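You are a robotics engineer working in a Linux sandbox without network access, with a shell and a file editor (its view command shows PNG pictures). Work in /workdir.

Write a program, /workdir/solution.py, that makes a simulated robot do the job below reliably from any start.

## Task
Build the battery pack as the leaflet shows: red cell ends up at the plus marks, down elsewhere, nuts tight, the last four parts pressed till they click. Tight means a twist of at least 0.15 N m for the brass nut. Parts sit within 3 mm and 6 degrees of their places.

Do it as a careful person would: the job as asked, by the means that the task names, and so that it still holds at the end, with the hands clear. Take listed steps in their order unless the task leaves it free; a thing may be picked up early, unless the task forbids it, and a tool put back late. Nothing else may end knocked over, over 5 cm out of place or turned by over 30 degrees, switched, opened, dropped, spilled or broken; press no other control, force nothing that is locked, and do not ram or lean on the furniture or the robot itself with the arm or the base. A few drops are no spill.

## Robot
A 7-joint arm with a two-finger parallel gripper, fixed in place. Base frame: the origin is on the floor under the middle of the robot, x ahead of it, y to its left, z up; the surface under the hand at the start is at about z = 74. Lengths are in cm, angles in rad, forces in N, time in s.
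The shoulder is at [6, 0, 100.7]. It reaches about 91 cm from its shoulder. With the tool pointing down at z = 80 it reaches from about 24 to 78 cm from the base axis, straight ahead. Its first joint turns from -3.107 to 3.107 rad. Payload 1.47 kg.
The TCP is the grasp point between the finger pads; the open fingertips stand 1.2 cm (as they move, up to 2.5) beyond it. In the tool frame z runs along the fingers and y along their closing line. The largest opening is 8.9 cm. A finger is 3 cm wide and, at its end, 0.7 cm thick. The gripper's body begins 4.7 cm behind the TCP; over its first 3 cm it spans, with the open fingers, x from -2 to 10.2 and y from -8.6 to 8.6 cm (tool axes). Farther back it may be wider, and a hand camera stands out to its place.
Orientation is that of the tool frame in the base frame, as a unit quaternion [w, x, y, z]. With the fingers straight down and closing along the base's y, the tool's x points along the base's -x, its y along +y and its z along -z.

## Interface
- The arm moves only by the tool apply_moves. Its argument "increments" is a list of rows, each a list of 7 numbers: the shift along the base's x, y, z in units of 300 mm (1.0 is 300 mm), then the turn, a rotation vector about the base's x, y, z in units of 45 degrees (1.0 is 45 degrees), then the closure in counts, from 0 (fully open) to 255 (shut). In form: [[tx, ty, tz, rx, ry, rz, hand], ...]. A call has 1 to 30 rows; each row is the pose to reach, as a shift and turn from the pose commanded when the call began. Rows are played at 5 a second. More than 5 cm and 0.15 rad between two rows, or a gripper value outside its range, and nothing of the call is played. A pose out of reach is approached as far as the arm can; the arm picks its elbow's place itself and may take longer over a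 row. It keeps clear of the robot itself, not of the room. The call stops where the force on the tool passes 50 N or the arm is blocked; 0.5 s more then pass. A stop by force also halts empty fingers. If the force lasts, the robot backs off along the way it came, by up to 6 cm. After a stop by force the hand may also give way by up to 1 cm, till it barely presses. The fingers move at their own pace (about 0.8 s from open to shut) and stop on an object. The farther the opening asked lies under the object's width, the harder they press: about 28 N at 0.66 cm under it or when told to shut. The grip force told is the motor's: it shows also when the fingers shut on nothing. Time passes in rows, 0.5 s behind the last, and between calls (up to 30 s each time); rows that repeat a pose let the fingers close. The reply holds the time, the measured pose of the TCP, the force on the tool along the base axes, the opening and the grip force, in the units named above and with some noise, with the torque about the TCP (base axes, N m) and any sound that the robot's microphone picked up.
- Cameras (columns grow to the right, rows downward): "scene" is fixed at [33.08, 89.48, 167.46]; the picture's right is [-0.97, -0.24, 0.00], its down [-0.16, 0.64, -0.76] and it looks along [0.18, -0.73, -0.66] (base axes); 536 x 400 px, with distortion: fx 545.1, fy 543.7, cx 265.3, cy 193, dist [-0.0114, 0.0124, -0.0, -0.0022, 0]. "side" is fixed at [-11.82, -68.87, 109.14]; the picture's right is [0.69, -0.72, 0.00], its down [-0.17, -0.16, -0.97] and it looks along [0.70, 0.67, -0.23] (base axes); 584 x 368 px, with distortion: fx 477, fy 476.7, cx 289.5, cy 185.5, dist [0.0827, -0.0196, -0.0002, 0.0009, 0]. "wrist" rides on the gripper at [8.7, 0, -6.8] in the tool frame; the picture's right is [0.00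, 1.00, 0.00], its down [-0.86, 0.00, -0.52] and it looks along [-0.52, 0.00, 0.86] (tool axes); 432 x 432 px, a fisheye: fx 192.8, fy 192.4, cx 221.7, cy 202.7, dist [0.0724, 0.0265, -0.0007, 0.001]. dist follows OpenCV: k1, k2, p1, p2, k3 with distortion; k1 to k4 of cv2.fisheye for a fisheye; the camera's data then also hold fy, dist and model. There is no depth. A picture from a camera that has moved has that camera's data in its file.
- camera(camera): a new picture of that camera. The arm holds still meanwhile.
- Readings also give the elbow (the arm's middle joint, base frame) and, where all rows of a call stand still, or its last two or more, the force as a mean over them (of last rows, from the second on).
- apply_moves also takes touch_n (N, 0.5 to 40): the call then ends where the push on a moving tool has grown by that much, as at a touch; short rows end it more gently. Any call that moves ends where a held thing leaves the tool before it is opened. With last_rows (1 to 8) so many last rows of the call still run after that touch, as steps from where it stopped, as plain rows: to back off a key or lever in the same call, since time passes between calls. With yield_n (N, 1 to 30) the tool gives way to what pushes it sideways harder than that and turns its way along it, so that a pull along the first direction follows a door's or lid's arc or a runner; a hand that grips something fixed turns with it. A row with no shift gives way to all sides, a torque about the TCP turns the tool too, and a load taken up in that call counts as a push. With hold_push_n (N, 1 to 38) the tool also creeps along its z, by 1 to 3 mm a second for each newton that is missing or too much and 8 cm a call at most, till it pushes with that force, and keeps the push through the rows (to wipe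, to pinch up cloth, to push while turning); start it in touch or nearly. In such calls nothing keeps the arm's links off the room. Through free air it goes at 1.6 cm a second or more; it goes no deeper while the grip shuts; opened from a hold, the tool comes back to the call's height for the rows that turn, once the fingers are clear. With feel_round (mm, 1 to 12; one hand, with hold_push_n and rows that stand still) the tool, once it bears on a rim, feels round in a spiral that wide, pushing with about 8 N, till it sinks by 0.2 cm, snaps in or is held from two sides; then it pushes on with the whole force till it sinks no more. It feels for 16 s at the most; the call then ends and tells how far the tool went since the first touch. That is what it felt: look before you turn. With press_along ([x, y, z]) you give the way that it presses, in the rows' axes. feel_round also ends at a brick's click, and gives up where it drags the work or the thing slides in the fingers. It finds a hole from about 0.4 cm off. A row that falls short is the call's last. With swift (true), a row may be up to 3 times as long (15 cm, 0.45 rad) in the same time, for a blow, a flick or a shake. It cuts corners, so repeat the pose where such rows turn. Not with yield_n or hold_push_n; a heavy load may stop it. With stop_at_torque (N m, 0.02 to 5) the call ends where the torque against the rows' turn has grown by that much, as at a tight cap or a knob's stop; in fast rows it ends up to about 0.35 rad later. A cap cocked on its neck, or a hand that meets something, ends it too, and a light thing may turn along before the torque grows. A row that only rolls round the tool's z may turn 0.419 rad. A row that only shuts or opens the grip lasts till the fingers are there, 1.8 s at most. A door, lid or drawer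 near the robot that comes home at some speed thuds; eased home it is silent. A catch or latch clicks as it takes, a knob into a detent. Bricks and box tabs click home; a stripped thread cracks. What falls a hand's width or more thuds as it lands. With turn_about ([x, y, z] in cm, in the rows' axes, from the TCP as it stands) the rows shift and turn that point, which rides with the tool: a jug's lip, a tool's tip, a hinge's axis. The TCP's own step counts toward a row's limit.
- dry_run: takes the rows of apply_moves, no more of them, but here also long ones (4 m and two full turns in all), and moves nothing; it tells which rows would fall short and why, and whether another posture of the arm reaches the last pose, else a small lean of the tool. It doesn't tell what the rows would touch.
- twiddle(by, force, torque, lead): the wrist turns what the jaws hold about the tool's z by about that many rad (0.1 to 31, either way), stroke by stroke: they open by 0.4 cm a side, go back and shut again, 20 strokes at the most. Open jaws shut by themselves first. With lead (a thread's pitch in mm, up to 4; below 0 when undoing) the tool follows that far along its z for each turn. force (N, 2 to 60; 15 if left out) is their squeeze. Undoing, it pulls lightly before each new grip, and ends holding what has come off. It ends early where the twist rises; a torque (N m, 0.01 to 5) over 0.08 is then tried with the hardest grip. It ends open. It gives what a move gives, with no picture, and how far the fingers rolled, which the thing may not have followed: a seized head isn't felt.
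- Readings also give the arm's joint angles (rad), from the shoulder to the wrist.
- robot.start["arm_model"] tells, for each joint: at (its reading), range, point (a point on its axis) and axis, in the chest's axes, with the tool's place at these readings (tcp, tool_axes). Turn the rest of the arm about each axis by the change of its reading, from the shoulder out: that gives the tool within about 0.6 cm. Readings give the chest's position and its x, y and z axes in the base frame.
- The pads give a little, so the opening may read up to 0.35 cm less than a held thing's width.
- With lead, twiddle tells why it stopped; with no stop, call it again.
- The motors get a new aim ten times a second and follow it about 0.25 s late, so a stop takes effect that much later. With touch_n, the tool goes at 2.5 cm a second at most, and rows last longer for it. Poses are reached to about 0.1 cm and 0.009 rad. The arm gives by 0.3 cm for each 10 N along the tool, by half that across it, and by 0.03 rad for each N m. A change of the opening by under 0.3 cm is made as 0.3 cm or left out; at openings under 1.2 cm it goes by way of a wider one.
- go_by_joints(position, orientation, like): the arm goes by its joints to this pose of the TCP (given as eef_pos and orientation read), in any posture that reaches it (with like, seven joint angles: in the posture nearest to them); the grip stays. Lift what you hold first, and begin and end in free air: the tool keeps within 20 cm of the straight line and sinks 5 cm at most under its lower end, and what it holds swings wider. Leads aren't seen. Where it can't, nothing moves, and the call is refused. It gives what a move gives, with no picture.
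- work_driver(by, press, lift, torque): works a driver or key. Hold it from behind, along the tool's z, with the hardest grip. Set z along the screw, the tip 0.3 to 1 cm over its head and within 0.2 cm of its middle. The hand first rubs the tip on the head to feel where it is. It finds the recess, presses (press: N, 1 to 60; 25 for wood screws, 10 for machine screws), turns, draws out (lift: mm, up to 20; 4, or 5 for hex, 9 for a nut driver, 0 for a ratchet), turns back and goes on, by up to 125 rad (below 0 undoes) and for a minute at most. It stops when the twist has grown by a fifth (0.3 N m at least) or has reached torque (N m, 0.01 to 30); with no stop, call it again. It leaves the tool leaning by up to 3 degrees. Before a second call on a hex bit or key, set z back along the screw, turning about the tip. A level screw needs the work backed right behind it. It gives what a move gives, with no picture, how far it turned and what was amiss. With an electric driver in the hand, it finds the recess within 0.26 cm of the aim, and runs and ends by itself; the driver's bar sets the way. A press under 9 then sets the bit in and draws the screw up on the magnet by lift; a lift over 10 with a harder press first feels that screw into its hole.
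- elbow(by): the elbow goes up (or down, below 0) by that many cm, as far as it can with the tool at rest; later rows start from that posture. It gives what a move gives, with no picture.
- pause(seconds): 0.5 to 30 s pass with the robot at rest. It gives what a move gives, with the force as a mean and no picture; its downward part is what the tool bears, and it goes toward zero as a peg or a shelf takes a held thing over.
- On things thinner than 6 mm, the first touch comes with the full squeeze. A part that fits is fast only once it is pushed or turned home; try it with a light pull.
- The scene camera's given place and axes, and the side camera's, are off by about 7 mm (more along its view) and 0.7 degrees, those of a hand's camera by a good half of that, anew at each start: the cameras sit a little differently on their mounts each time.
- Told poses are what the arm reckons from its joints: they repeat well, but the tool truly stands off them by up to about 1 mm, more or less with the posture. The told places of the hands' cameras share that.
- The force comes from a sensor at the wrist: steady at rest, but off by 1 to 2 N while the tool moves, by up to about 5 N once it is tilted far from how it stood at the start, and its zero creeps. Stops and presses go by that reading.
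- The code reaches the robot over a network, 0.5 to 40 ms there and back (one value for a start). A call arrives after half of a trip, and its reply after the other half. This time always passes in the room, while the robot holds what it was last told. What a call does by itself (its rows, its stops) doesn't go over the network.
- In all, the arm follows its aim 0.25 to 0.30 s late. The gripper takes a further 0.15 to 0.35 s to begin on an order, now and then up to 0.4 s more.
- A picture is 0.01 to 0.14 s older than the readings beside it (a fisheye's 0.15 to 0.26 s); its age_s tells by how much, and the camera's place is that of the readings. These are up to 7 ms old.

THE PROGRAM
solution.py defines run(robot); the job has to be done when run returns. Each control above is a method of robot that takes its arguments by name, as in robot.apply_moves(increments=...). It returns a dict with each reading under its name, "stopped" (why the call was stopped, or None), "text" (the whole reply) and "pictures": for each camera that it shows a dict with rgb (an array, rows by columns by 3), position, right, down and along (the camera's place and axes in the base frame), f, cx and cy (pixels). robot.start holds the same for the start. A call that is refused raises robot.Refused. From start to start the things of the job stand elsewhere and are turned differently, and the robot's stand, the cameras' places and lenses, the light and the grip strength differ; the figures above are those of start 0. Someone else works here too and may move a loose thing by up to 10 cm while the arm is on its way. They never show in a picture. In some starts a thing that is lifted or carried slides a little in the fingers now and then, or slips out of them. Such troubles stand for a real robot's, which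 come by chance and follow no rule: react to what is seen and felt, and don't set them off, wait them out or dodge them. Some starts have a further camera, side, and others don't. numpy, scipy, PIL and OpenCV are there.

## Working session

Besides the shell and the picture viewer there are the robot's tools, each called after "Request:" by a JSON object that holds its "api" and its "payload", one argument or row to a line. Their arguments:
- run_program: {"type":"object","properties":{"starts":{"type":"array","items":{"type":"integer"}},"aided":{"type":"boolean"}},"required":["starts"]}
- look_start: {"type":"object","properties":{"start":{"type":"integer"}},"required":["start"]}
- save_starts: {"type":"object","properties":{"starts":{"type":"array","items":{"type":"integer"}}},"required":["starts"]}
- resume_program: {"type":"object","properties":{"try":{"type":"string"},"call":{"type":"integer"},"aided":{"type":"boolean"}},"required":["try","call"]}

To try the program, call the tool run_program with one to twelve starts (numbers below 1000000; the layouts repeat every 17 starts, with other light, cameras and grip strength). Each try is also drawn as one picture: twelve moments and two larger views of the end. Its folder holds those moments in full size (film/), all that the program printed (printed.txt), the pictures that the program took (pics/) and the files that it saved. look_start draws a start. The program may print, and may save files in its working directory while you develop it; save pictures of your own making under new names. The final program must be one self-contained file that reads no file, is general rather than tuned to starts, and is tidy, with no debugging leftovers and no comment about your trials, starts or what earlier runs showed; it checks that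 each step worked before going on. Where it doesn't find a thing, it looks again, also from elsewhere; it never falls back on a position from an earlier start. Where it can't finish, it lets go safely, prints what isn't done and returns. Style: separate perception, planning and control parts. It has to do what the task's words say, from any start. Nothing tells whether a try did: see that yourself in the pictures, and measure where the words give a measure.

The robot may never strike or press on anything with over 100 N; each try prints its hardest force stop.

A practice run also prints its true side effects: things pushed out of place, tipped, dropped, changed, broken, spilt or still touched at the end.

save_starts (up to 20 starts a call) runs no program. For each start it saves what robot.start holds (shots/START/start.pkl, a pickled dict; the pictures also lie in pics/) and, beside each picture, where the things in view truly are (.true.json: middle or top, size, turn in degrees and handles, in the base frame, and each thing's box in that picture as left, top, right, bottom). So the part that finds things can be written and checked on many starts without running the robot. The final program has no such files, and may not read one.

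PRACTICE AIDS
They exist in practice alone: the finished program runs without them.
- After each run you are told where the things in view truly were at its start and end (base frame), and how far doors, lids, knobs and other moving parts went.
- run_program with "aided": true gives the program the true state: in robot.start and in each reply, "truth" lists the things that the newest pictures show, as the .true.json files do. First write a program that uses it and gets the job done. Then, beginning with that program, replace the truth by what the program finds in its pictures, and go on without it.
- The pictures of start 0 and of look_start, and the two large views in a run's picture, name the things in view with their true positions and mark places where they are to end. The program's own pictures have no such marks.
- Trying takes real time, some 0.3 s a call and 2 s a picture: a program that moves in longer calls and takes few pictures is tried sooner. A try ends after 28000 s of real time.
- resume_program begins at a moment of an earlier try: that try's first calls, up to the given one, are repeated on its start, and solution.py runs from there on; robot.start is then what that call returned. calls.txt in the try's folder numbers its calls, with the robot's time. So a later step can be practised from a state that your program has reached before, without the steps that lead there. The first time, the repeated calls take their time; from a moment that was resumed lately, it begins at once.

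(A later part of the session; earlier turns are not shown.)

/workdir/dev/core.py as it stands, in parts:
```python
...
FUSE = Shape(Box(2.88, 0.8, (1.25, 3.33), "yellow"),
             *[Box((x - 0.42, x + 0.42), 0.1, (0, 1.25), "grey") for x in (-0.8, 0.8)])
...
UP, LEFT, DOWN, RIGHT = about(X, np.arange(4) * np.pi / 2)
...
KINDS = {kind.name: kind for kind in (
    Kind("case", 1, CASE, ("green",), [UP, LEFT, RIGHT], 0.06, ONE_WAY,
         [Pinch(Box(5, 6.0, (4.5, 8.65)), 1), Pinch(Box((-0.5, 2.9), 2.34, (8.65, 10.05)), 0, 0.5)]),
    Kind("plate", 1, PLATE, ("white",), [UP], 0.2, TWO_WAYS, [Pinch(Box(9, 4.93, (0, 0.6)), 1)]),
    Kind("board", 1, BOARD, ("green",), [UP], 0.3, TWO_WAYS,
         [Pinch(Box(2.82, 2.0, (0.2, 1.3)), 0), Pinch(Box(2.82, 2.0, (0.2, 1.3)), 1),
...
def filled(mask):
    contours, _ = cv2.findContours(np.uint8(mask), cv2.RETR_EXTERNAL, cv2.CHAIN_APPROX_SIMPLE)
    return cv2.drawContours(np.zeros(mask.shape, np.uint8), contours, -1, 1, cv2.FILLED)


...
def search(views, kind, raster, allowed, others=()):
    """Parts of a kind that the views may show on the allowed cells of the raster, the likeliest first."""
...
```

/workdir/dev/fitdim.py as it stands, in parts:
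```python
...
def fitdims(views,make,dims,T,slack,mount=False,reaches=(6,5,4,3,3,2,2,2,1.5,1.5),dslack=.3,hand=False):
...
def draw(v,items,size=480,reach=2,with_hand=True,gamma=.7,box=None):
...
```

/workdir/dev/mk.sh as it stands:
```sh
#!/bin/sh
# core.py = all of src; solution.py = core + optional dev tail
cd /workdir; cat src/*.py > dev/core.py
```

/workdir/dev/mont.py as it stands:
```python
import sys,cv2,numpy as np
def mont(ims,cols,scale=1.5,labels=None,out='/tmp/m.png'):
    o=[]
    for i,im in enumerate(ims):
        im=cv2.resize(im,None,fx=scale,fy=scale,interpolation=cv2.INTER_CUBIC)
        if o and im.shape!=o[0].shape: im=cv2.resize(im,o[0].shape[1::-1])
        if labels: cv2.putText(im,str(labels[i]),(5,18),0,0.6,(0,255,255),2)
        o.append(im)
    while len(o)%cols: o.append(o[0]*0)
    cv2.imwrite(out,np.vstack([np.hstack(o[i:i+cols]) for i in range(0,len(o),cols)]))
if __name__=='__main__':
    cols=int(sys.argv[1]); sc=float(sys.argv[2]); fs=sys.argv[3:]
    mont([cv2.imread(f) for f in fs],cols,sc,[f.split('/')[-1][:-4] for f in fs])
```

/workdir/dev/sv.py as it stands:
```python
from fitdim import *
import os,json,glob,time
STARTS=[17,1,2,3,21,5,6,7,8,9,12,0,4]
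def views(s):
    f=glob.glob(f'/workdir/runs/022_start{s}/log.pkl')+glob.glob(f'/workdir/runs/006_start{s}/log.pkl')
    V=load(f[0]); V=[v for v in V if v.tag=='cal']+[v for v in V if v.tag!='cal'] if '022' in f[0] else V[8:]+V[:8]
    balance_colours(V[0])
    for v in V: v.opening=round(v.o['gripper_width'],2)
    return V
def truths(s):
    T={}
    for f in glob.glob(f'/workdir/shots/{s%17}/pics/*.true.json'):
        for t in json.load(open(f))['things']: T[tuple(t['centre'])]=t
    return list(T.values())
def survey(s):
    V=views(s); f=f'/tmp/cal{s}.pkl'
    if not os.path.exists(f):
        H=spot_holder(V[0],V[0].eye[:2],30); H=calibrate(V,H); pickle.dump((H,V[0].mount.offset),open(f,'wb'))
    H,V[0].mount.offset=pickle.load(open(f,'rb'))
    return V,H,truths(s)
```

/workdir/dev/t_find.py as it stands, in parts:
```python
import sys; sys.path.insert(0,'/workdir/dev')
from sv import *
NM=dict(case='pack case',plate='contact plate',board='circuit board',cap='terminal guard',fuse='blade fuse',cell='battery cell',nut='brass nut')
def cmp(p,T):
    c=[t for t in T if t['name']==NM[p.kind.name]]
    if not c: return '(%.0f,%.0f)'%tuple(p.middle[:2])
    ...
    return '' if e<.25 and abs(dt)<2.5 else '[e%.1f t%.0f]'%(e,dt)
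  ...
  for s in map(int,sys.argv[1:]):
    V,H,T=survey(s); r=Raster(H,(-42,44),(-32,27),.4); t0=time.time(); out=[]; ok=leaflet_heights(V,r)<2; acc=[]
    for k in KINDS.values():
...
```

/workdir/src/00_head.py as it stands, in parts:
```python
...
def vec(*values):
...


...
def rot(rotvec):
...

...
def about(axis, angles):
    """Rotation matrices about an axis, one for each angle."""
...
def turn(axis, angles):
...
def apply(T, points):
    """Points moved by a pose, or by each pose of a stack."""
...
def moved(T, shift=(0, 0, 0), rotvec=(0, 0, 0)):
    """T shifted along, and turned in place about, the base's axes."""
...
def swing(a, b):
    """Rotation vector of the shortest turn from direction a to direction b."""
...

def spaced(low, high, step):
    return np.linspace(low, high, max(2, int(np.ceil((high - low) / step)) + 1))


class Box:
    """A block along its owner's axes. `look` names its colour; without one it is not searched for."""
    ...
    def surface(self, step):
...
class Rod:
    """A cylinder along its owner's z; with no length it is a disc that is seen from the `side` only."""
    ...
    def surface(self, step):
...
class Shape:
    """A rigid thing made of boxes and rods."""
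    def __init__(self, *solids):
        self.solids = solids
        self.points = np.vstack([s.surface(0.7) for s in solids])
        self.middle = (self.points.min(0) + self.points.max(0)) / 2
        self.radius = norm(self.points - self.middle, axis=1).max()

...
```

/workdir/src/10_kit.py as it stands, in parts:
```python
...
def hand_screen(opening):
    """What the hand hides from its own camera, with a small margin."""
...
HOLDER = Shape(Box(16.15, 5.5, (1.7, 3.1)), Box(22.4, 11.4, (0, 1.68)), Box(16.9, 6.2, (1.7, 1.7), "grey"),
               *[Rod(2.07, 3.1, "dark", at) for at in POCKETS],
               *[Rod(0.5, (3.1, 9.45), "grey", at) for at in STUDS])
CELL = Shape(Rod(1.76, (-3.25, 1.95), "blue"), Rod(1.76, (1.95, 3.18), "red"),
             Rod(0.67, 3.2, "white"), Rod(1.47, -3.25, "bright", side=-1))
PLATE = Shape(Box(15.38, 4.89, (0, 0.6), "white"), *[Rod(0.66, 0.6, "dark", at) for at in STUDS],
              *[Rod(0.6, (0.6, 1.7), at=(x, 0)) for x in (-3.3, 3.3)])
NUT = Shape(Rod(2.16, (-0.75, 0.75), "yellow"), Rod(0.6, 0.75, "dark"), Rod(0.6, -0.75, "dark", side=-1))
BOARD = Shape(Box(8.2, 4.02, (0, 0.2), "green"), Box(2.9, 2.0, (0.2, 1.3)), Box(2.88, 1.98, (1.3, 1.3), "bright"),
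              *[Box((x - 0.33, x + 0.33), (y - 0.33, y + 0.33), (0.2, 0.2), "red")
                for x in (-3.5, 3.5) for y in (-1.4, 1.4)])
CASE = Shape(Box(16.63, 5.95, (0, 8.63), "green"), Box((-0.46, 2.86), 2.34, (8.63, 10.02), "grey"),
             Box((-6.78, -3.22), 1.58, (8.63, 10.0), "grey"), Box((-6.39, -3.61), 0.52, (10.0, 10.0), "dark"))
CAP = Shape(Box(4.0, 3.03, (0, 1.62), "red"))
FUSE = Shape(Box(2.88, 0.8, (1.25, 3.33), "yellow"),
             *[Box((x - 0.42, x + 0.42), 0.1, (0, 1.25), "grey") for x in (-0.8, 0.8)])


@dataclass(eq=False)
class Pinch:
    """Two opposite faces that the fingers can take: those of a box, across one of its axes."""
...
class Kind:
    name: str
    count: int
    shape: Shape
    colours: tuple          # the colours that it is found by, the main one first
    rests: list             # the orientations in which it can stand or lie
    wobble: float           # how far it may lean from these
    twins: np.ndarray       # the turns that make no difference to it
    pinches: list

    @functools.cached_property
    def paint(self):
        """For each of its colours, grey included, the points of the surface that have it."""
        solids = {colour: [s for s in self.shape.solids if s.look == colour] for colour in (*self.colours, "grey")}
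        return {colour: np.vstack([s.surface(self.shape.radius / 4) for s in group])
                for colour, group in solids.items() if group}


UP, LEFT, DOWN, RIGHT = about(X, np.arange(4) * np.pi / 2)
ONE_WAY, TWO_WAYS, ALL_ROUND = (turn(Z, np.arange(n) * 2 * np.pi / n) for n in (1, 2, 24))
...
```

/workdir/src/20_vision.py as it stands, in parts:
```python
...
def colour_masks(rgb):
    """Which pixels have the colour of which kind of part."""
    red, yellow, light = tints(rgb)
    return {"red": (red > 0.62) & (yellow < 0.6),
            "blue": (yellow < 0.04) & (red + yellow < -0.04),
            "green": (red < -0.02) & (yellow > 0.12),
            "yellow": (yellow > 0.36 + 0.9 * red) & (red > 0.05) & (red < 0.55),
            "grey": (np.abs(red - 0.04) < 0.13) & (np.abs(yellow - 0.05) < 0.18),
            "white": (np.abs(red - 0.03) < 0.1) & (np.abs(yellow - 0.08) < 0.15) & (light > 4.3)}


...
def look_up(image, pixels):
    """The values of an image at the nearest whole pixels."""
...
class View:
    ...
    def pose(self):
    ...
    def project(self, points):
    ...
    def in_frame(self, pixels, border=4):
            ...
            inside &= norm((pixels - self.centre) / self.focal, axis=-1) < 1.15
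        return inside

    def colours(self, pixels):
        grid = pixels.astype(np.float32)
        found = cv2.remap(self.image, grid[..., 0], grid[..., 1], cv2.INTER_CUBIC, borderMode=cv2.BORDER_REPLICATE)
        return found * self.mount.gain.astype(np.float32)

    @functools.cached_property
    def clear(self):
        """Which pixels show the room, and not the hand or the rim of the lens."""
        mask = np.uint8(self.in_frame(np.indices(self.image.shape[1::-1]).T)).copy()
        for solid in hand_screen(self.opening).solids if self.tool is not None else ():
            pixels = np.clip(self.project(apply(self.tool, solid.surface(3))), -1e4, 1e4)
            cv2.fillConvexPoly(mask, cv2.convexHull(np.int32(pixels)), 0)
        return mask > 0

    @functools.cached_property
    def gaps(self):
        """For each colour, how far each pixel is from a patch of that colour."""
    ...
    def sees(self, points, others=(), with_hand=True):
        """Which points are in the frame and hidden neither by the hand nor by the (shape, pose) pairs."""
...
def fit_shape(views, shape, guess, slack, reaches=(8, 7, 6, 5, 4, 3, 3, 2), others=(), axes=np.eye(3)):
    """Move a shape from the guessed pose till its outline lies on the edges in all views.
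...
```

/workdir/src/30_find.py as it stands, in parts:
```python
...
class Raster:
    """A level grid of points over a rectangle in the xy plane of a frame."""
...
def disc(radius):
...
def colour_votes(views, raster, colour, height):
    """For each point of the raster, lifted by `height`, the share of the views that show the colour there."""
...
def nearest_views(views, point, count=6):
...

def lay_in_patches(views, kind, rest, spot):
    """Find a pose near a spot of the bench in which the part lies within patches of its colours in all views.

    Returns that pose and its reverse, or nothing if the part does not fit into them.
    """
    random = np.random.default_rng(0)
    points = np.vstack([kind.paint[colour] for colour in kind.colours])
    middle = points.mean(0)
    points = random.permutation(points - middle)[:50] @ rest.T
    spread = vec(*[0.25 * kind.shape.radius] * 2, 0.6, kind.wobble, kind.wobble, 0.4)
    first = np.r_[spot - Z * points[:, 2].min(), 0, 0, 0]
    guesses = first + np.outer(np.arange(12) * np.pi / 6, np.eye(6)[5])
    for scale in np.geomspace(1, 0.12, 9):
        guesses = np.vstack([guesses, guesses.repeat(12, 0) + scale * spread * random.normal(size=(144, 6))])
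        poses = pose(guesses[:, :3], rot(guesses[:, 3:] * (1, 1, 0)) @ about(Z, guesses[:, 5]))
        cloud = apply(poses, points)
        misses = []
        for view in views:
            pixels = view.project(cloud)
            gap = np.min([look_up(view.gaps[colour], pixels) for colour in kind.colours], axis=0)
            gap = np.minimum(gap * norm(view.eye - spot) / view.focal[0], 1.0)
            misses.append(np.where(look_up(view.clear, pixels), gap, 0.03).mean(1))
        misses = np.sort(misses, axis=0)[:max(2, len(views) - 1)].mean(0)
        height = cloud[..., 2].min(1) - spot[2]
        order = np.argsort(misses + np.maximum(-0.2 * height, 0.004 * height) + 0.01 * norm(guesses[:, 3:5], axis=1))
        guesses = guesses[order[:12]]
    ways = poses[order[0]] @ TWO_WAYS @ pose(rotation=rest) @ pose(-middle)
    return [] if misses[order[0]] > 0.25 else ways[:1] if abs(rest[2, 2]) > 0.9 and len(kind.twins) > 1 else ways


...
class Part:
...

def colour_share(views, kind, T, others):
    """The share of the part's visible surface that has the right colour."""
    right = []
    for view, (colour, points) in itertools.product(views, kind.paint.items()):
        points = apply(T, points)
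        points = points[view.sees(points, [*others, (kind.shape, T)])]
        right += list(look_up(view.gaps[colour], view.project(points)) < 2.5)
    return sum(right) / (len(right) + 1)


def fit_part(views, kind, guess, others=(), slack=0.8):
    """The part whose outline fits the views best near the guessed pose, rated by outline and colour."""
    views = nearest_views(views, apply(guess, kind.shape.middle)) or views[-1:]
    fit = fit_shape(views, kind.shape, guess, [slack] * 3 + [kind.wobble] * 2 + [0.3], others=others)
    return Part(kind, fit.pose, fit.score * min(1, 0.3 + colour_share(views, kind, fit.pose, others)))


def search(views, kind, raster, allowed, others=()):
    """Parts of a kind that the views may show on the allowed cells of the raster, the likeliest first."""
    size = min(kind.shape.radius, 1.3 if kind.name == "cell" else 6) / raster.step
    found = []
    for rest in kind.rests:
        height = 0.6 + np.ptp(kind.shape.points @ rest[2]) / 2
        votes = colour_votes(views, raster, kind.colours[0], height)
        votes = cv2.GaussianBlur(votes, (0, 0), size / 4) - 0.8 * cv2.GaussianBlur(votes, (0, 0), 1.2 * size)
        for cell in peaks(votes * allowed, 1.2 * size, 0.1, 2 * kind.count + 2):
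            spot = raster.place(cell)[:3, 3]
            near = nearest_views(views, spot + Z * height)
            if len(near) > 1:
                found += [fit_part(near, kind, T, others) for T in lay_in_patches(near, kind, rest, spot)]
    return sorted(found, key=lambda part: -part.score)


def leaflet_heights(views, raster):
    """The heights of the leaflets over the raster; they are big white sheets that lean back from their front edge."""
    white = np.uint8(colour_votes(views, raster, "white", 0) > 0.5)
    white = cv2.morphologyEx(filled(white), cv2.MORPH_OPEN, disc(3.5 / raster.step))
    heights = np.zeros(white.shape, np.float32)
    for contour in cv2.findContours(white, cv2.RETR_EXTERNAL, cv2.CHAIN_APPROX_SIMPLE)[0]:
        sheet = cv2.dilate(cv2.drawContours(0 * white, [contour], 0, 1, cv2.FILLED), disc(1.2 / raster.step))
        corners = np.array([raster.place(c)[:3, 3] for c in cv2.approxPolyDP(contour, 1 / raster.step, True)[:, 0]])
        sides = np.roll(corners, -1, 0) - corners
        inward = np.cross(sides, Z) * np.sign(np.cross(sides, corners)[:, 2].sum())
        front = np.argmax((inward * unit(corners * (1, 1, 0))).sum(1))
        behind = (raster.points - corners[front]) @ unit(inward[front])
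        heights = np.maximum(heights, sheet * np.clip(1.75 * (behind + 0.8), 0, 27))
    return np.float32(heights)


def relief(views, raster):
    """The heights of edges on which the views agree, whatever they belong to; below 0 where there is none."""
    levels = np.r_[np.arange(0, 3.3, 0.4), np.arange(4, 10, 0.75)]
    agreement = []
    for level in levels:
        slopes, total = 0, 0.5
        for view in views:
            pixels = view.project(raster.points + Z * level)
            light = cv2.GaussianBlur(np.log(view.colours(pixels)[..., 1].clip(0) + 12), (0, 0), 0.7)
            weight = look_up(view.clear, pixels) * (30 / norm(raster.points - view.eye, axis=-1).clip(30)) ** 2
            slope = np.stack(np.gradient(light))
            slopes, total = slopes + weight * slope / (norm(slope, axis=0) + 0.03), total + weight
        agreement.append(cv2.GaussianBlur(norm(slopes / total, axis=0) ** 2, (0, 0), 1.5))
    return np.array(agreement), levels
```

View /tmp/m.png

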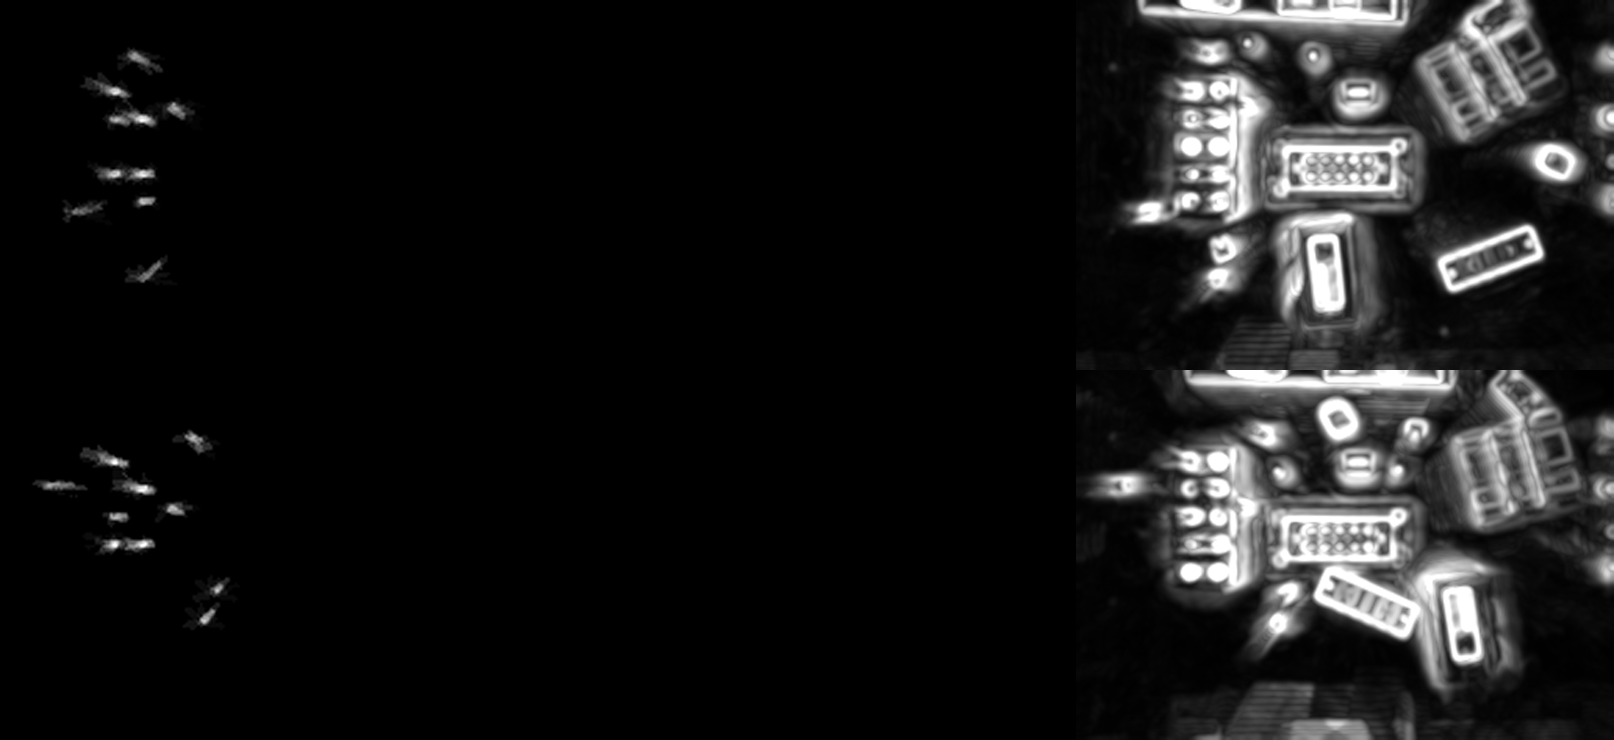

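```bash
cd /workdir && python - <<'E'
p='/workdir/src/20_vision.py'; s=open(p).read()
s=s.replace('''            "grey": (np.abs(red''','''            "wood": (red > 0.12) & (red < 0.5) & (yellow > 0.22) & (yellow < 0.7),
            "grey": (np.abs(red''')
a=s.index('    @functools.cached_property\n    def clear'); b=s.index('    @functools.cached_property\n    def gaps')
s=s[:a]+'''    def covered(self, things):
        """Which pixels the (shape, pose) pairs cover."""
        mask = np.zeros(self.image.shape[:2], np.uint8)
        for shape, T in things:
            for solid in shape.solids:
                pixels = np.clip(self.project(apply(T, solid.surface(3))), -1e4, 1e4)
                cv2.fillConvexPoly(mask, cv2.convexHull(np.int32(pixels + 0.5)), 1)
        return mask

    @functools.cached_property
    def clear(self):
        """Which pixels show the room, and not the hand or the rim of the lens."""
        hand = [] if self.tool is None else [(hand_screen(self.opening), self.tool)]
        return self.in_frame(np.indices(self.image.shape[1::-1]).T) & (self.covered(hand) == 0)

'''+s[b:]
open(p,'w').write(s)
p='/workdir/src/30_find.py'; s=open(p).read()
s=s[:s.index('def relief')]+'''def relief(views, raster, known):
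    """The heights of low things that are not among the known (shape, pose) pairs.

    The pictures of an edge fall on each other only when they are laid into the plane at that edge's height.
    """
    levels = np.arange(0, 2.9, 0.4)
    slopes, weights = np.zeros((len(levels), 2, *raster.points.shape[:2])), 0.5
    for view in views:
        usable = view.clear & (cv2.dilate(view.covered(known), disc(4)) == 0)
        nearness = (30 / norm(raster.points - view.eye, axis=-1).clip(30)) ** 2
        pixels = [view.project(raster.points + Z * level) for level in levels]
        light = [cv2.GaussianBlur(np.log(view.colours(p)[..., 1].clip(0) + 12), (0, 0), 0.6) for p in pixels]
        slope = np.stack(np.gradient(light, axis=(1, 2)), 1)
        slope *= nearness / (norm(slope, axis=1, keepdims=True) + 0.03)
        slopes += slope * look_up(usable, np.array(pixels))[:, None]
        weights += nearness * look_up(view.clear, np.array(pixels))
    agreement = np.array([cv2.GaussianBlur(a ** 2, (0, 0), 1.0) for a in norm(slopes, axis=1) / weights])
    best = agreement.max(0)
    edge = (best > 0.05) & (best > 0.55 * cv2.dilate(best, disc(0.8 / raster.step)))
    wide = np.array([cv2.GaussianBlur(a ** 2, (0, 0), 2.0) for a in agreement])
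    return np.float32(edge * levels[wide.argmax(0)])
'''
s=s.replace('''        height = 0.6 + np.ptp(kind.shape.points @ rest[2]) / 2
        votes = colour_votes(views, raster, kind.colours[0], height)
''','''        tall = np.ptp(kind.shape.points @ rest[2])
        votes = np.minimum(*[colour_votes(views, raster, kind.colours[0], 0.5 + k * tall) for k in (0.4, 0.6)])
''').replace("1.2 * size, 0.1, 2 * kind.count + 2","1.5 * size, 0.06, 2 * kind.count + 2").replace("spot + Z * height)\n            if len(near) > 1:\n                found +=","spot + Z * tall / 2)\n            if len(near) > 1:\n                found +=")
s=s.replace('''    points = random.permutation(points - middle)[:50] @ rest.T
''','''    points = random.permutation(points - middle) @ rest.T
    foot = points[:, 2].min()
    shown = points[points[:, 2] > foot + (1.9 if stands_tall(kind, rest) else -1)][:50]
''').replace("Z * points[:, 2].min(), 0, 0, 0]","Z * foot, 0, 0, 0]").replace("cloud = apply(poses, points)","cloud = apply(poses, shown)").replace("height = cloud[..., 2].min(1)","height = apply(poses, points)[..., 2].min(1)")
s=s.replace("np.maximum(-0.2 * height, 0.004 * height)","np.maximum(-0.2 * height, 0.001 / kind.wobble * height)")
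s=s.replace('''        order = np.argsort(misses + np.maximum(-0.2 * height, 0.001 / kind.wobble * height) + 0.01 * norm(guesses[:, 3:5], axis=1))
''','''        oddness = np.maximum(-0.2 * height, 0.001 / kind.wobble * height) + 0.01 * norm(guesses[:, 3:5], axis=1)
        order = np.argsort(misses + oddness)
''')
s=s.replace('''def lay_in_patches''','''def stands_tall(kind, rotation):
    """Whether this is a standing cell, whose foot a rack may hide."""
    return kind.name == "cell" and abs(rotation[2, 2]) > 0.9


def lay_in_patches''')
a=s.index('def colour_share'); b=s.index('def search')
s=s[:a]+'''def colour_share(views, kind, T, others):
    """The share of the part's visible surface that has the right colour, as a mean over its colours."""
    shares = []
    for colour, points in kind.paint.items():
        points = apply(T, points)
        right = np.concatenate([look_up(view.gaps[colour], view.project(points))[
            view.sees(points, [*others, (kind.shape, T)])] < 2.5 for view in views])
        shares.append((right.sum() + 1) / (len(right) + 2))
    return np.mean(shares)


def fit_part(views, kind, guess, bench, others=()):
    """The part whose outline fits the views best near the guessed pose, rated by outline and colour.

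    If it fits nearly as well level on the bench, it is taken to be so.
    """
    middle = apply(guess, kind.shape.middle)
    views = nearest_views(views, middle) or views[-1:]
    if stands_tall(kind, guess):
        others = [*others, (RACK_HOLE, pose((*middle[:2], bench)))]
    fit = fit_shape(views, kind.shape, guess, [0.8] * 3 + [kind.wobble] * 2 + [0.3], others=others)
    up = max(np.vstack([fit.pose[:3, :3].T, -fit.pose[:3, :3].T]), key=lambda axis: axis[2])
    middle = apply(fit.pose, kind.shape.middle)
    level = pose(middle, rot(swing(up, Z))) @ pose(-middle) @ fit.pose
    level = moved(level, Z * (bench - apply(level, kind.shape.points)[:, 2].min()))
    if fit.score > 0.3 and norm(apply(level - fit.pose, kind.shape.points), axis=1).max() < 0.5:
        flat = fit_shape(views, kind.shape, level, [0.8, 0.8, 0.003, 0, 0, 0.3], (3, 3, 2), others)
        fit = flat if flat.score > fit.score - 0.06 else fit
    return Part(kind, fit.pose, fit.score * min(1, 0.2 + colour_share(views, kind, fit.pose, others)))


'''+s[b:]
s=s.replace('''                found += [fit_part(near, kind, T, others) for T in''','''                found += [fit_part(near, kind, T, spot[2], others) for T in''')
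open(p,'w').write(s)
p='/workdir/src/10_kit.py'; s=open(p).read()
s=s.replace('CELL = Shape(','RACK_HOLE = Shape(Rod(3.2, (0, 2.5)))\nCELL = Shape(')
open(p,'w').write(s)
p='/workdir/dev/t_find.py'; s=open(p).read()
s=s.replace("r=Raster(H,(-42,44),(-32,27),.4)","r=Raster(H,(-44,46),(-32,40),.4)")
s+='''    r2=Raster(H,(-44,46),(-32,40),.25); R=relief(V,r2,[(q.kind.shape,q.pose) for q in acc]+[(HOLDER,H)]); L=leaflet_heights(V,r2)
    cv2.imwrite(f'/tmp/rel{s}.png',cv2.applyColorMap(np.uint8(np.where(L>0,L*9,R*90))[::-1],cv2.COLORMAP_TURBO))
'''
open(p,'w').write(s)
E
sh dev/mk.sh; export OMP_NUM_THREADS=1 OPENBLAS_NUM_THREADS=1; python dev/t_find.py 17 1 2 3 21 5 > /tmp/o1 2>&1 & python dev/t_find.py 6 7 8 9 12; wait; cat /tmp/o1; python dev/mont.py 3 1.4 /tmp/rel{17,1,2,21,7,8}.png
```

```text
6 17s case 67 | 8; plate 94[e0.1 t-3] | 34; board 91; cap 89(77,1); fuse 85[e0.6 t15] | 36; cell 88 85 83 75 74 72 72[e0.3 t-0] 68 64 63[e0.3 t6]; nut 88 84 | 64
7 16s case 56[e0.3 t4] | 39; plate 89 | 63; board 81; cap 85(76,16); fuse 86[e0.4 t13] | 37; cell 86 80 78[e0.4 t2] 76 74[e0.3 t-2] 74 74 68 65[e0.3 t-2] 62; nut 88 85 | 62
8 15s case 80 | 36; plate 98 | 13; board 87; cap 91(35,-1); fuse 86[e0.2 t10] | 36; cell 81 78 75 75 70 68 68 67 66 59; nut 86 83
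9 17s case 49[e1.4 t0] | 45; plate 96 | 49; board 78; cap 79(81,-7); fuse 87 | 37; cell 83 82 77 74 74 73 73 71 70 60 | 11; nut 88 81 | 74
12 15s case 63 | 8; plate 83 | 16; board 75[e0.2 t3]; cap 94(50,-12) | 0; fuse 42[e0.8 t-3] | 30; cell 82 82 79 76 75 71 70 69 68 58; nut 86 81 | 47
17 14s case 80 | 29; plate 98 | 50; board 45[e0.3 t19]; cap 91(63,-42); fuse 74 | 30; cell 82 81 80 77 72 64 64; nut 82 79 | 72
1 17s case 48 | 25; plate 87[e0.3 t0] | 65; board 86 | 23; cap 95(18,-62) | 45; fuse 85 | 44; cell 83 83 82 82 81 78 77 76 75[e0.1 t-3] 70; nut 86 86 | 69
2 16s case 39[e1.3 t-0] | 27; plate 78 | 50; board 66; cap 87(77,3); fuse 68 | 28; cell 75[e0.3 t0] 71[e0.3 t1] 71 65 61[e0.6 t-0] 56 54[e0.6 t-0] 52 48[e0.4 t5] 41; nut 74 73 | 55
3 16s case 88 | 35; plate 98 | 65; board 87; cap 88(85,-28); fuse 70[e0.6 t-87] | 52; cell 86 80 73 73[e0.2 t-3] 73 72 71 70 69[e0.3 t-1] 68; nut 81 75[e56.9 t3] | 73
21 17s case 87; plate 50[e19.5 t-8] | 48; board 45[e1.3 t32]; cap 88(73,4); fuse 80[e0.3 t15] | 30; cell 86 84 81 77 74 69 68 66 66 63; nut 82 45[e54.0 t0]
5 15s case 83 | 13; plate 97 | 2; board 75[e0.2 t3] | 19; cap 94(77,-2) | 19; fuse 84 | 32; cell 83 83 79 78 72[e0.2 t3] 71 66[e0.3 t-1] 66 15[e0.3 t-180]; nut 86 80 | 64
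```

View /tmp/m.png

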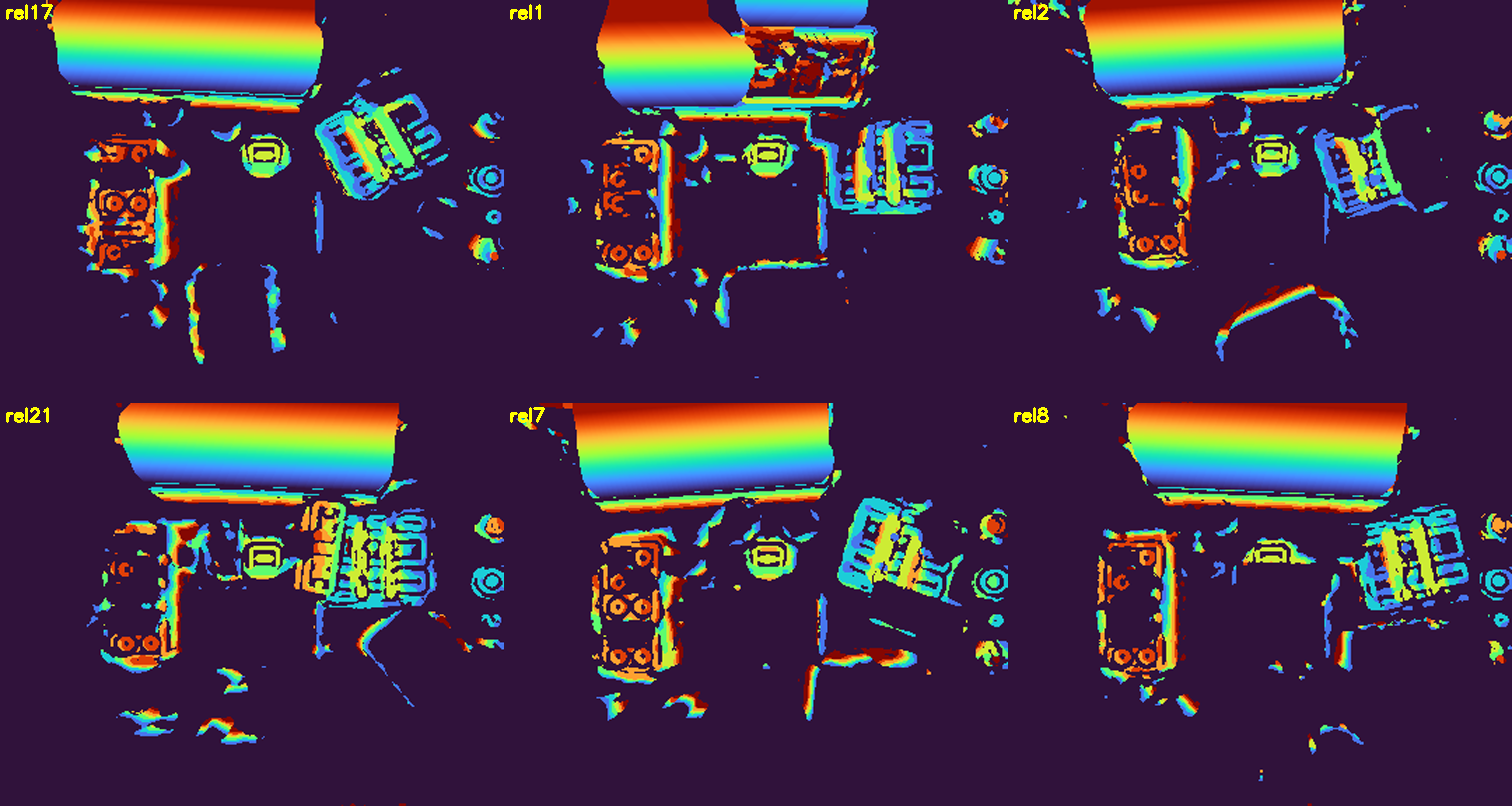

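```bash
cd /workdir && cat > /tmp/a.py <<'E'
import sys; sys.path.insert(0,'/workdir/dev')
from t_find import *
mk=lambda w,t,a,b,e,bx,bw: Shape(Box(w,(-.43,t),(a,b),'yellow'),*[Box((x-bw,x+bw),.1,(e,a),'grey') for x in (-bx,bx)])
for s in (6,21,9):
    V,H,T=survey(s); t=[t for t in T if 'fuse' in t['name']][0]
    fs=[]
    for R0 in (LEFT,RIGHT):
        R=rot(Z*np.radians(t['yaw']))@R0; fs.append(fit_shape(V,FUSE,pose(vec(*t['centre'][:2],H[2,3]+.43)-R@vec(0,0,1.68),R),[.3,.3,0,0,0,.05]))
    P=max(fs,key=lambda f:f.score).pose
    fitdims(nearest_views(V,P[:3,3],8),mk,dict(w=2.88,t=.4,a=1.25,b=3.33,e=0,bx=.8,bw=.42),P,[.05,.05,0,0,0,.05],reaches=(3,3,2,2,2))
ims=[]
for s,n in [(9,'case'),(1,'case')]:
    V,H,T=survey(s); t=[t for t in T if t['name']==NM[n]][0]; r=Raster(pose((*t['centre'][:2],H[2,3])),(-18,18),(-18,18),.4)
    ps=search(V,KINDS[n],r,1); p=[p for p in ps if norm(p.middle-t['centre'])<.7][0]; W=nearest_views(V,p.middle); print(p.score,cmp(p,T),p.middle,t['centre'],colour_share(W,p.kind,p.pose,[]))
    ims+=[draw(v,[(p.kind.shape,p.pose)],300) for v in W]
mont(ims,6,1.0)
E
python /tmp/a.py | grep -v ^pose
```

```text
w=2.830(0.05) t=0.410(0.10) a=1.209(0.06) b=3.308(0.08) e=0.043(0.07) bx=0.786(0.03) bw=0.403(0.03)
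w=2.888(0.05) t=0.264(0.12) a=1.180(0.06) b=3.399(0.09) e=0.051(0.07) bx=0.802(0.03) bw=0.416(0.03)
w=2.790(0.07) t=0.422(0.10) a=1.307(0.08) b=3.322(0.10) e=0.008(0.09) bx=0.794(0.05) bw=0.404(0.05)
0.5033135436225764  [46.903 -7.544 77.011] [46.9, -7.6, 77.0] 0.55468561210188
0.4829793276893497  [  7.124 -39.3    76.962] [7.2, -39.3, 77.0] 0.5109177215189873
```

View /tmp/m.png

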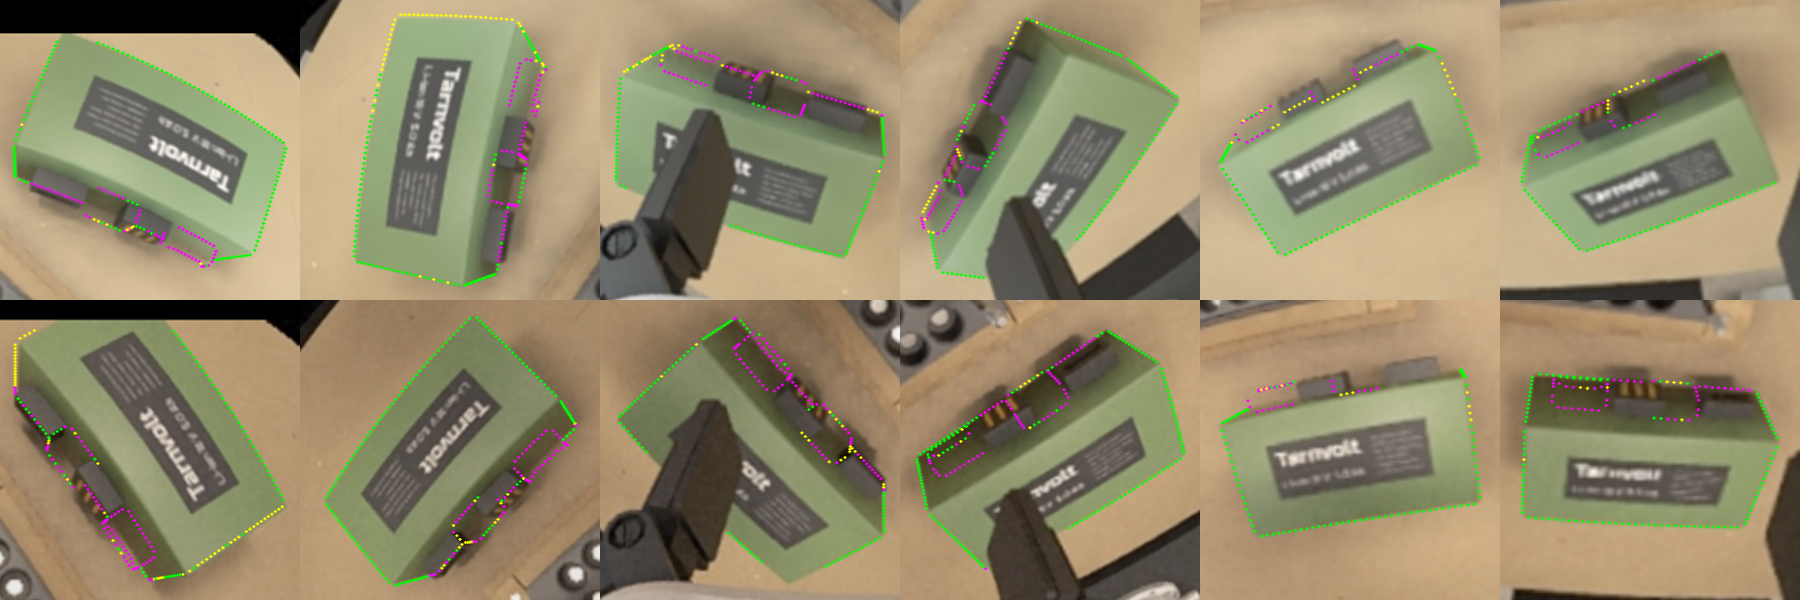

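```bash
cd /workdir && python - <<'E'
p='/workdir/src/10_kit.py'; s=open(p).read()
s=s.replace('Box(2.88, 0.8, (1.25, 3.33), "yellow")','Box(2.87, 0.8, (1.21, 3.36), "yellow")').replace('0.1, (0, 1.25), "grey"','0.1, (0.02, 1.21), "grey"')
s=s.replace('''    pinches: list
''','''    pinches: list
    flips: tuple = ()       # the axes of half turns after which it looks nearly, but not quite, the same
''')
s=s[:s.index('UP, LEFT, DOWN')]+'''UPRIGHT, LYING = about(X, vec(0, np.pi / 2))
ONE_WAY, TWO_WAYS, ALL_ROUND = (turn(Z, np.arange(n) * 2 * np.pi / n) for n in (1, 2, 24))

KINDS = {kind.name: kind for kind in (
    Kind("case", 1, CASE, ("green",), [UPRIGHT, LYING], 0.06, ONE_WAY,
         [Pinch(Box(5, 6.0, (4.5, 8.65)), 1), Pinch(Box((-0.5, 2.9), 2.34, (8.65, 10.05)), 0, 0.5)], (X, Y, Z)),
    Kind("plate", 1, PLATE, ("white",), [UPRIGHT], 0.2, TWO_WAYS, [Pinch(Box(9, 4.93, (0, 0.6)), 1)]),
    Kind("board", 1, BOARD, ("green",), [UPRIGHT], 0.3, TWO_WAYS,
         [Pinch(Box(2.82, 2.0, (0.2, 1.3)), k) for k in (0, 1)] + [Pinch(Box(8.2, 4.02, (0, 0.2)), 1, 0.5)]),
    Kind("cap", 1, CAP, ("red",), [UPRIGHT], 0.1, TWO_WAYS, [Pinch(Box(4.1, 3.07, (0, 1.7)), k) for k in (0, 1)]),
    Kind("fuse", 1, FUSE, ("yellow",), [LYING, UPRIGHT], 0.15, TWO_WAYS,
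         [Pinch(Box(2.92, 0.85, (1.25, 3.35)), k) for k in (0, 1)], (X,)),
    Kind("cell", 10, CELL, ("blue", "red"), [UPRIGHT, LYING], 0.02, ALL_ROUND, [Pinch(Box(0.6, 1.82, 6.4), 1)], (X,)),
    Kind("nut", 2, NUT, ("yellow",), [UPRIGHT, LYING], 0.04, ALL_ROUND, [Pinch(Box(0.6, 2.16, 1.5), 1)]))}
'''
s=s.replace('''

UPRIGHT, LYING =''','''
    @functools.cached_property
    def body(self):
        """The points of the surface that it is found by."""
        return np.vstack([self.paint[colour] for colour in self.colours])


UPRIGHT, LYING =''')
open(p,'w').write(s)
p='/workdir/src/30_find.py'; s=open(p).read()
s=s.replace('''    """Find a pose near a spot of the bench in which the part lies within patches of its colours in all views.

    Returns that pose and its reverse, or nothing if the part does not fit into them.
    """''','''    """A pose near a spot of the bench in which the part lies within patches of its colours in all views, or None."""''')
s=s.replace('''    points = np.vstack([kind.paint[colour] for colour in kind.colours])
    middle = points.mean(0)
    points = random.permutation(points - middle) @ rest.T''','''    middle = middle_of(kind.body)
    points = random.permutation(kind.body - middle) @ rest.T''').replace("np.geomspace(1, 0.12, 9)","np.geomspace(1, 0.07, 12)")
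a=s.index('    ways = poses[order[0]]'); b=s.index('@dataclass(eq=False)\nclass Part')
s=s[:a]+'''    return poses[order[0]] @ pose(rotation=rest) @ pose(-middle) if misses[order[0]] < 0.3 else None


'''+s[b:]
a=s.index('            if len(near) > 1:'); b=s.index('    return sorted(found, key')
s=s[:a]+'''            guess = lay_in_patches(near, kind, rest, spot) if len(near) > 1 else None
            if guess is not None:
                found.append(fit_either_way(near, kind, guess, spot[2], others))
'''+s[b:]
s=s.replace('''def search(''','''def fit_either_way(views, kind, guess, bench, others):
    """Fit a part, and then settle which way round it is."""
    first = fit_part(views, kind, guess, bench, others)
    middle = middle_of(kind.body)
    ways = [first.pose @ pose(middle, rot(np.pi * axis)) @ pose(-middle) for axis in (0 * X, *kind.flips)]
    again = [fit_part(views, kind, T, bench, others) for T in ways if first.score > 0.08]
    return max([first, *again], key=lambda part: part.score)


def search(''')
s=s.replace('''    white = np.uint8(colour_votes(views, raster, "white", 0) > 0.5)
    white = cv2.morphologyEx(filled(white), cv2.MORPH_OPEN, disc(3.5 / raster.step))''','''    white = np.uint8(sum(colour_votes(views, raster, colour, 0) for colour in ("white", "green")) > 0.5)
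    white = cv2.morphologyEx(white, cv2.MORPH_CLOSE, disc(1 / raster.step))
    white = cv2.morphologyEx(filled(white), cv2.MORPH_OPEN, np.ones([int(6 / raster.step) * 2 + 1] * 2))''')
s=s.replace('''        light = [cv2.GaussianBlur(np.log(view.colours(p)[..., 1].clip(0) + 12), (0, 0), 0.6) for p in pixels]
''','''        light = [np.log(view.colours(p)[..., 1].clip(0) + 12) for p in pixels]
        light = [cv2.GaussianBlur(a, (0, 0), 0.6) - cv2.GaussianBlur(a, (0, 0), 2.5) for a in light]
''')
open(p,'w').write(s)
E
sh dev/mk.sh; export OMP_NUM_THREADS=1 OPENBLAS_NUM_THREADS=1; python dev/t_find.py 17 1 2 3 21 5 > /tmp/o1 2>&1 & python dev/t_find.py 6 7 8 9 12; wait; cat /tmp/o1; python dev/mont.py 3 1.2 /tmp/rel{17,1,2,21,7,8}.png
```

```text
Traceback (most recent call last):
  File "/workdir/dev/t_find.py", line 14, in <module>
    for p in search(V,k,r,ok,[(q.kind.shape,q.pose) for q in acc]):
             ~~~~~~^^^^^^^^^^^^^^^^^^^^^^^^^^^^^^^^^^^^^^^^^^^^^^^
  File "/workdir/dev/core.py", line 782, in search
    guess = lay_in_patches(near, kind, rest, spot) if len(near) > 1 else None
            ~~~~~~~~~~~~~~^^^^^^^^^^^^^^^^^^^^^^^^
  File "/workdir/dev/core.py", line 685, in lay_in_patches
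    middle = middle_of(kind.body)
             ^^^^^^^^^
NameError: name 'middle_of' is not definedTraceback (most recent call last):
  File "/workdir/dev/t_find.py", line 14, in <module>
    for p in search(V,k,r,ok,[(q.kind.shape,q.pose) for q in acc]):
             ~~~~~~^^^^^^^^^^^^^^^^^^^^^^^^^^^^^^^^^^^^^^^^^^^^^^^
  File "/workdir/dev/core.py", line 782, in search
    guess = lay_in_patches(near, kind, rest, spot) if len(near) > 1 else None
            ~~~~~~~~~~~~~~^^^^^^^^^^^^^^^^^^^^^^^^
  File "/workdir/dev/core.py", line 685, in lay_in_patches
    middle = middle_of(kind.body)
             ^^^^^^^^^
NameError: name 'middle_of' is not defined
```

View /tmp/m.png

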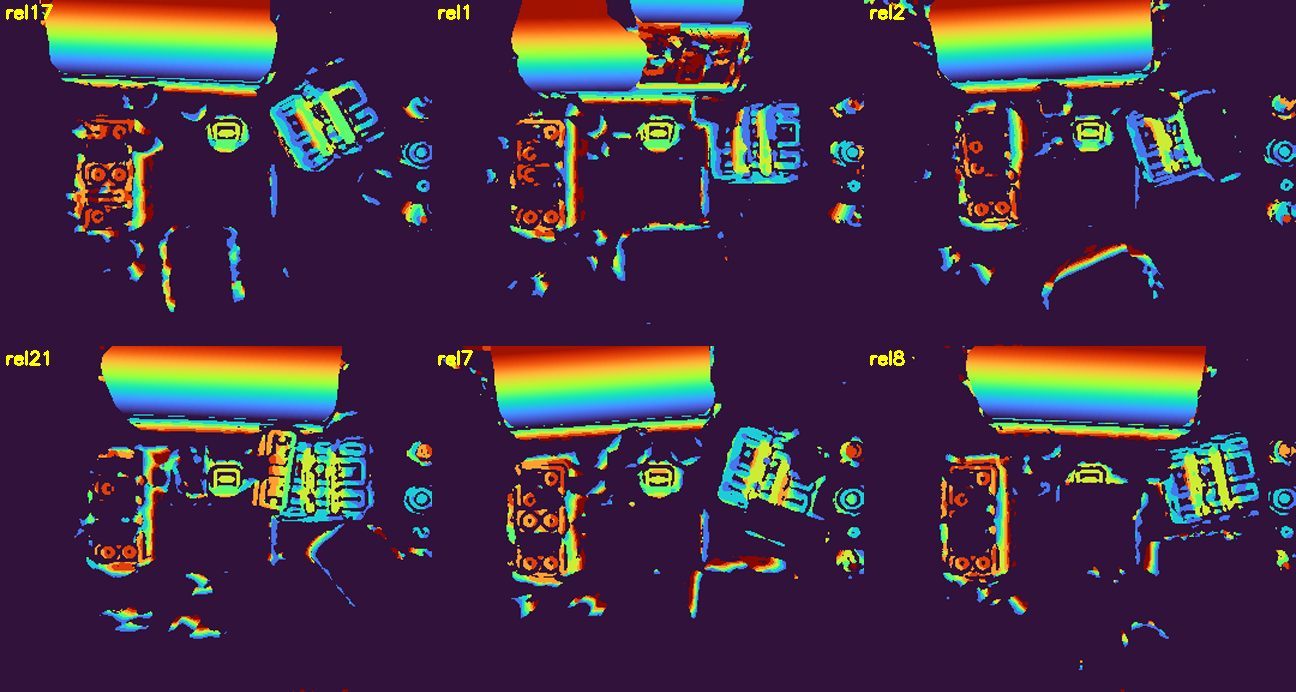

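```bash
cd /workdir && python - <<'E'
p='/workdir/src/00_head.py'; s=open(p).read()
s=s.replace('''def spaced(''','''def middle_of(points):
    return (points.min(0) + points.max(0)) / 2


def spaced(''').replace("(self.points.min(0) + self.points.max(0)) / 2","middle_of(self.points)")
open(p,'w').write(s)
p='/workdir/src/30_find.py'; s=open(p).read()
s=s.replace("axis=1).max() < 0.5:","axis=1).max() < 0.9:")
open(p,'w').write(s)
E
sh dev/mk.sh; export OMP_NUM_THREADS=1 OPENBLAS_NUM_THREADS=1; python dev/t_find.py 17 1 2 3 21 5 > /tmp/o1 2>&1 & python dev/t_find.py 6 7 8 9 12; wait; cat /tmp/o1; python dev/mont.py 3 1.2 /tmp/rel{17,1,2,21,7,8}.png
```

```text
6 25s case 68 | 45; plate 95 | 64; board 91; cap 89(77,1); fuse 80[e0.5 t-83] | 34; cell 89 86 83 77 77 76[e0.3 t4] 73 70 70[e0.3 t-0] 68; nut 87 83 | 67
7 24s case 63 | 37; plate 89 | 61; board 81; cap 86(76,16); fuse 90 | 35; cell 81 80 78 77[e0.4 t1] 75[e0.3 t-0] 75 74 67 67 59[e0.6 t-0]; nut 88 86 | 64
8 22s case 81 | 33; plate 98 | 23; board 87 | 30; cap 91(35,-1); fuse 85[e0.2 t11] | 32; cell 79 78 78 77 72 69 68 68 66 61; nut 86 83 | 56
9 26s case 85 | 43; plate 96 | 65; board 78; cap 72(81,-7); fuse 88 | 40; cell 83 83 77 77 76 73[e0.1 t-3] 72 71 71 58; nut 88 81 | 77
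12 24s case 63 | 28; plate 84 | 16; board 74[e0.3 t2]; cap 94(50,-12) | 0; fuse 53[e0.2 t-58] | 36; cell 83 82 79 76 74 71 71 69 68 60; nut 86 81 | 67
17 22s case 78 | 31; plate 98 | 65; board 71[e0.4 t-0]; cap 91(63,-42); fuse 73 | 30; cell 81 80 78 77 75 67 66 66 66 64; nut 83 79 | 71
1 23s case 76 | 20; plate 87[e0.3 t0] | 66; board 85; cap 95(18,-62); fuse 84 | 46; cell 85 83 80 80 79 78 76 76 76 73; nut 87 86 | 62
2 23s case 40[e1.3 t-0] | 0; plate 79[e0.1 t3] | 44; board 69; cap 87(77,3) | 4; fuse 68 | 32; cell 72[e0.3 t0] 71 71 64 63[e0.5 t-0] 57 55[e0.6 t-0] 52[e0.3 t4] 50 45; nut 75 74 | 53
3 23s case 88 | 34; plate 98 | 47; board 87; cap 88(85,-28); fuse 83[e0.5 t18] | 52; cell 85 82 74 73 73 72 72 70 68 68; nut 84 75[e56.9 t1] | 72
21 25s case 87 | 43; plate 89 | 62; board 34[e1.7 t15]; cap 92(72,3); fuse 91 | 37; cell 86 84 81 78 72 69 68 65 65 64; nut 83 49[e54.0 t0]
5 23s case 83 | 0; plate 97 | 45; board 74[e0.4 t-4] | 20; cap 94(77,-2) | 41; fuse 85 | 30; cell 84 83 79 78 71[e0.2 t4] 70 67 67 67 61[e0.7 t-0]; nut 87 80 | 72
```

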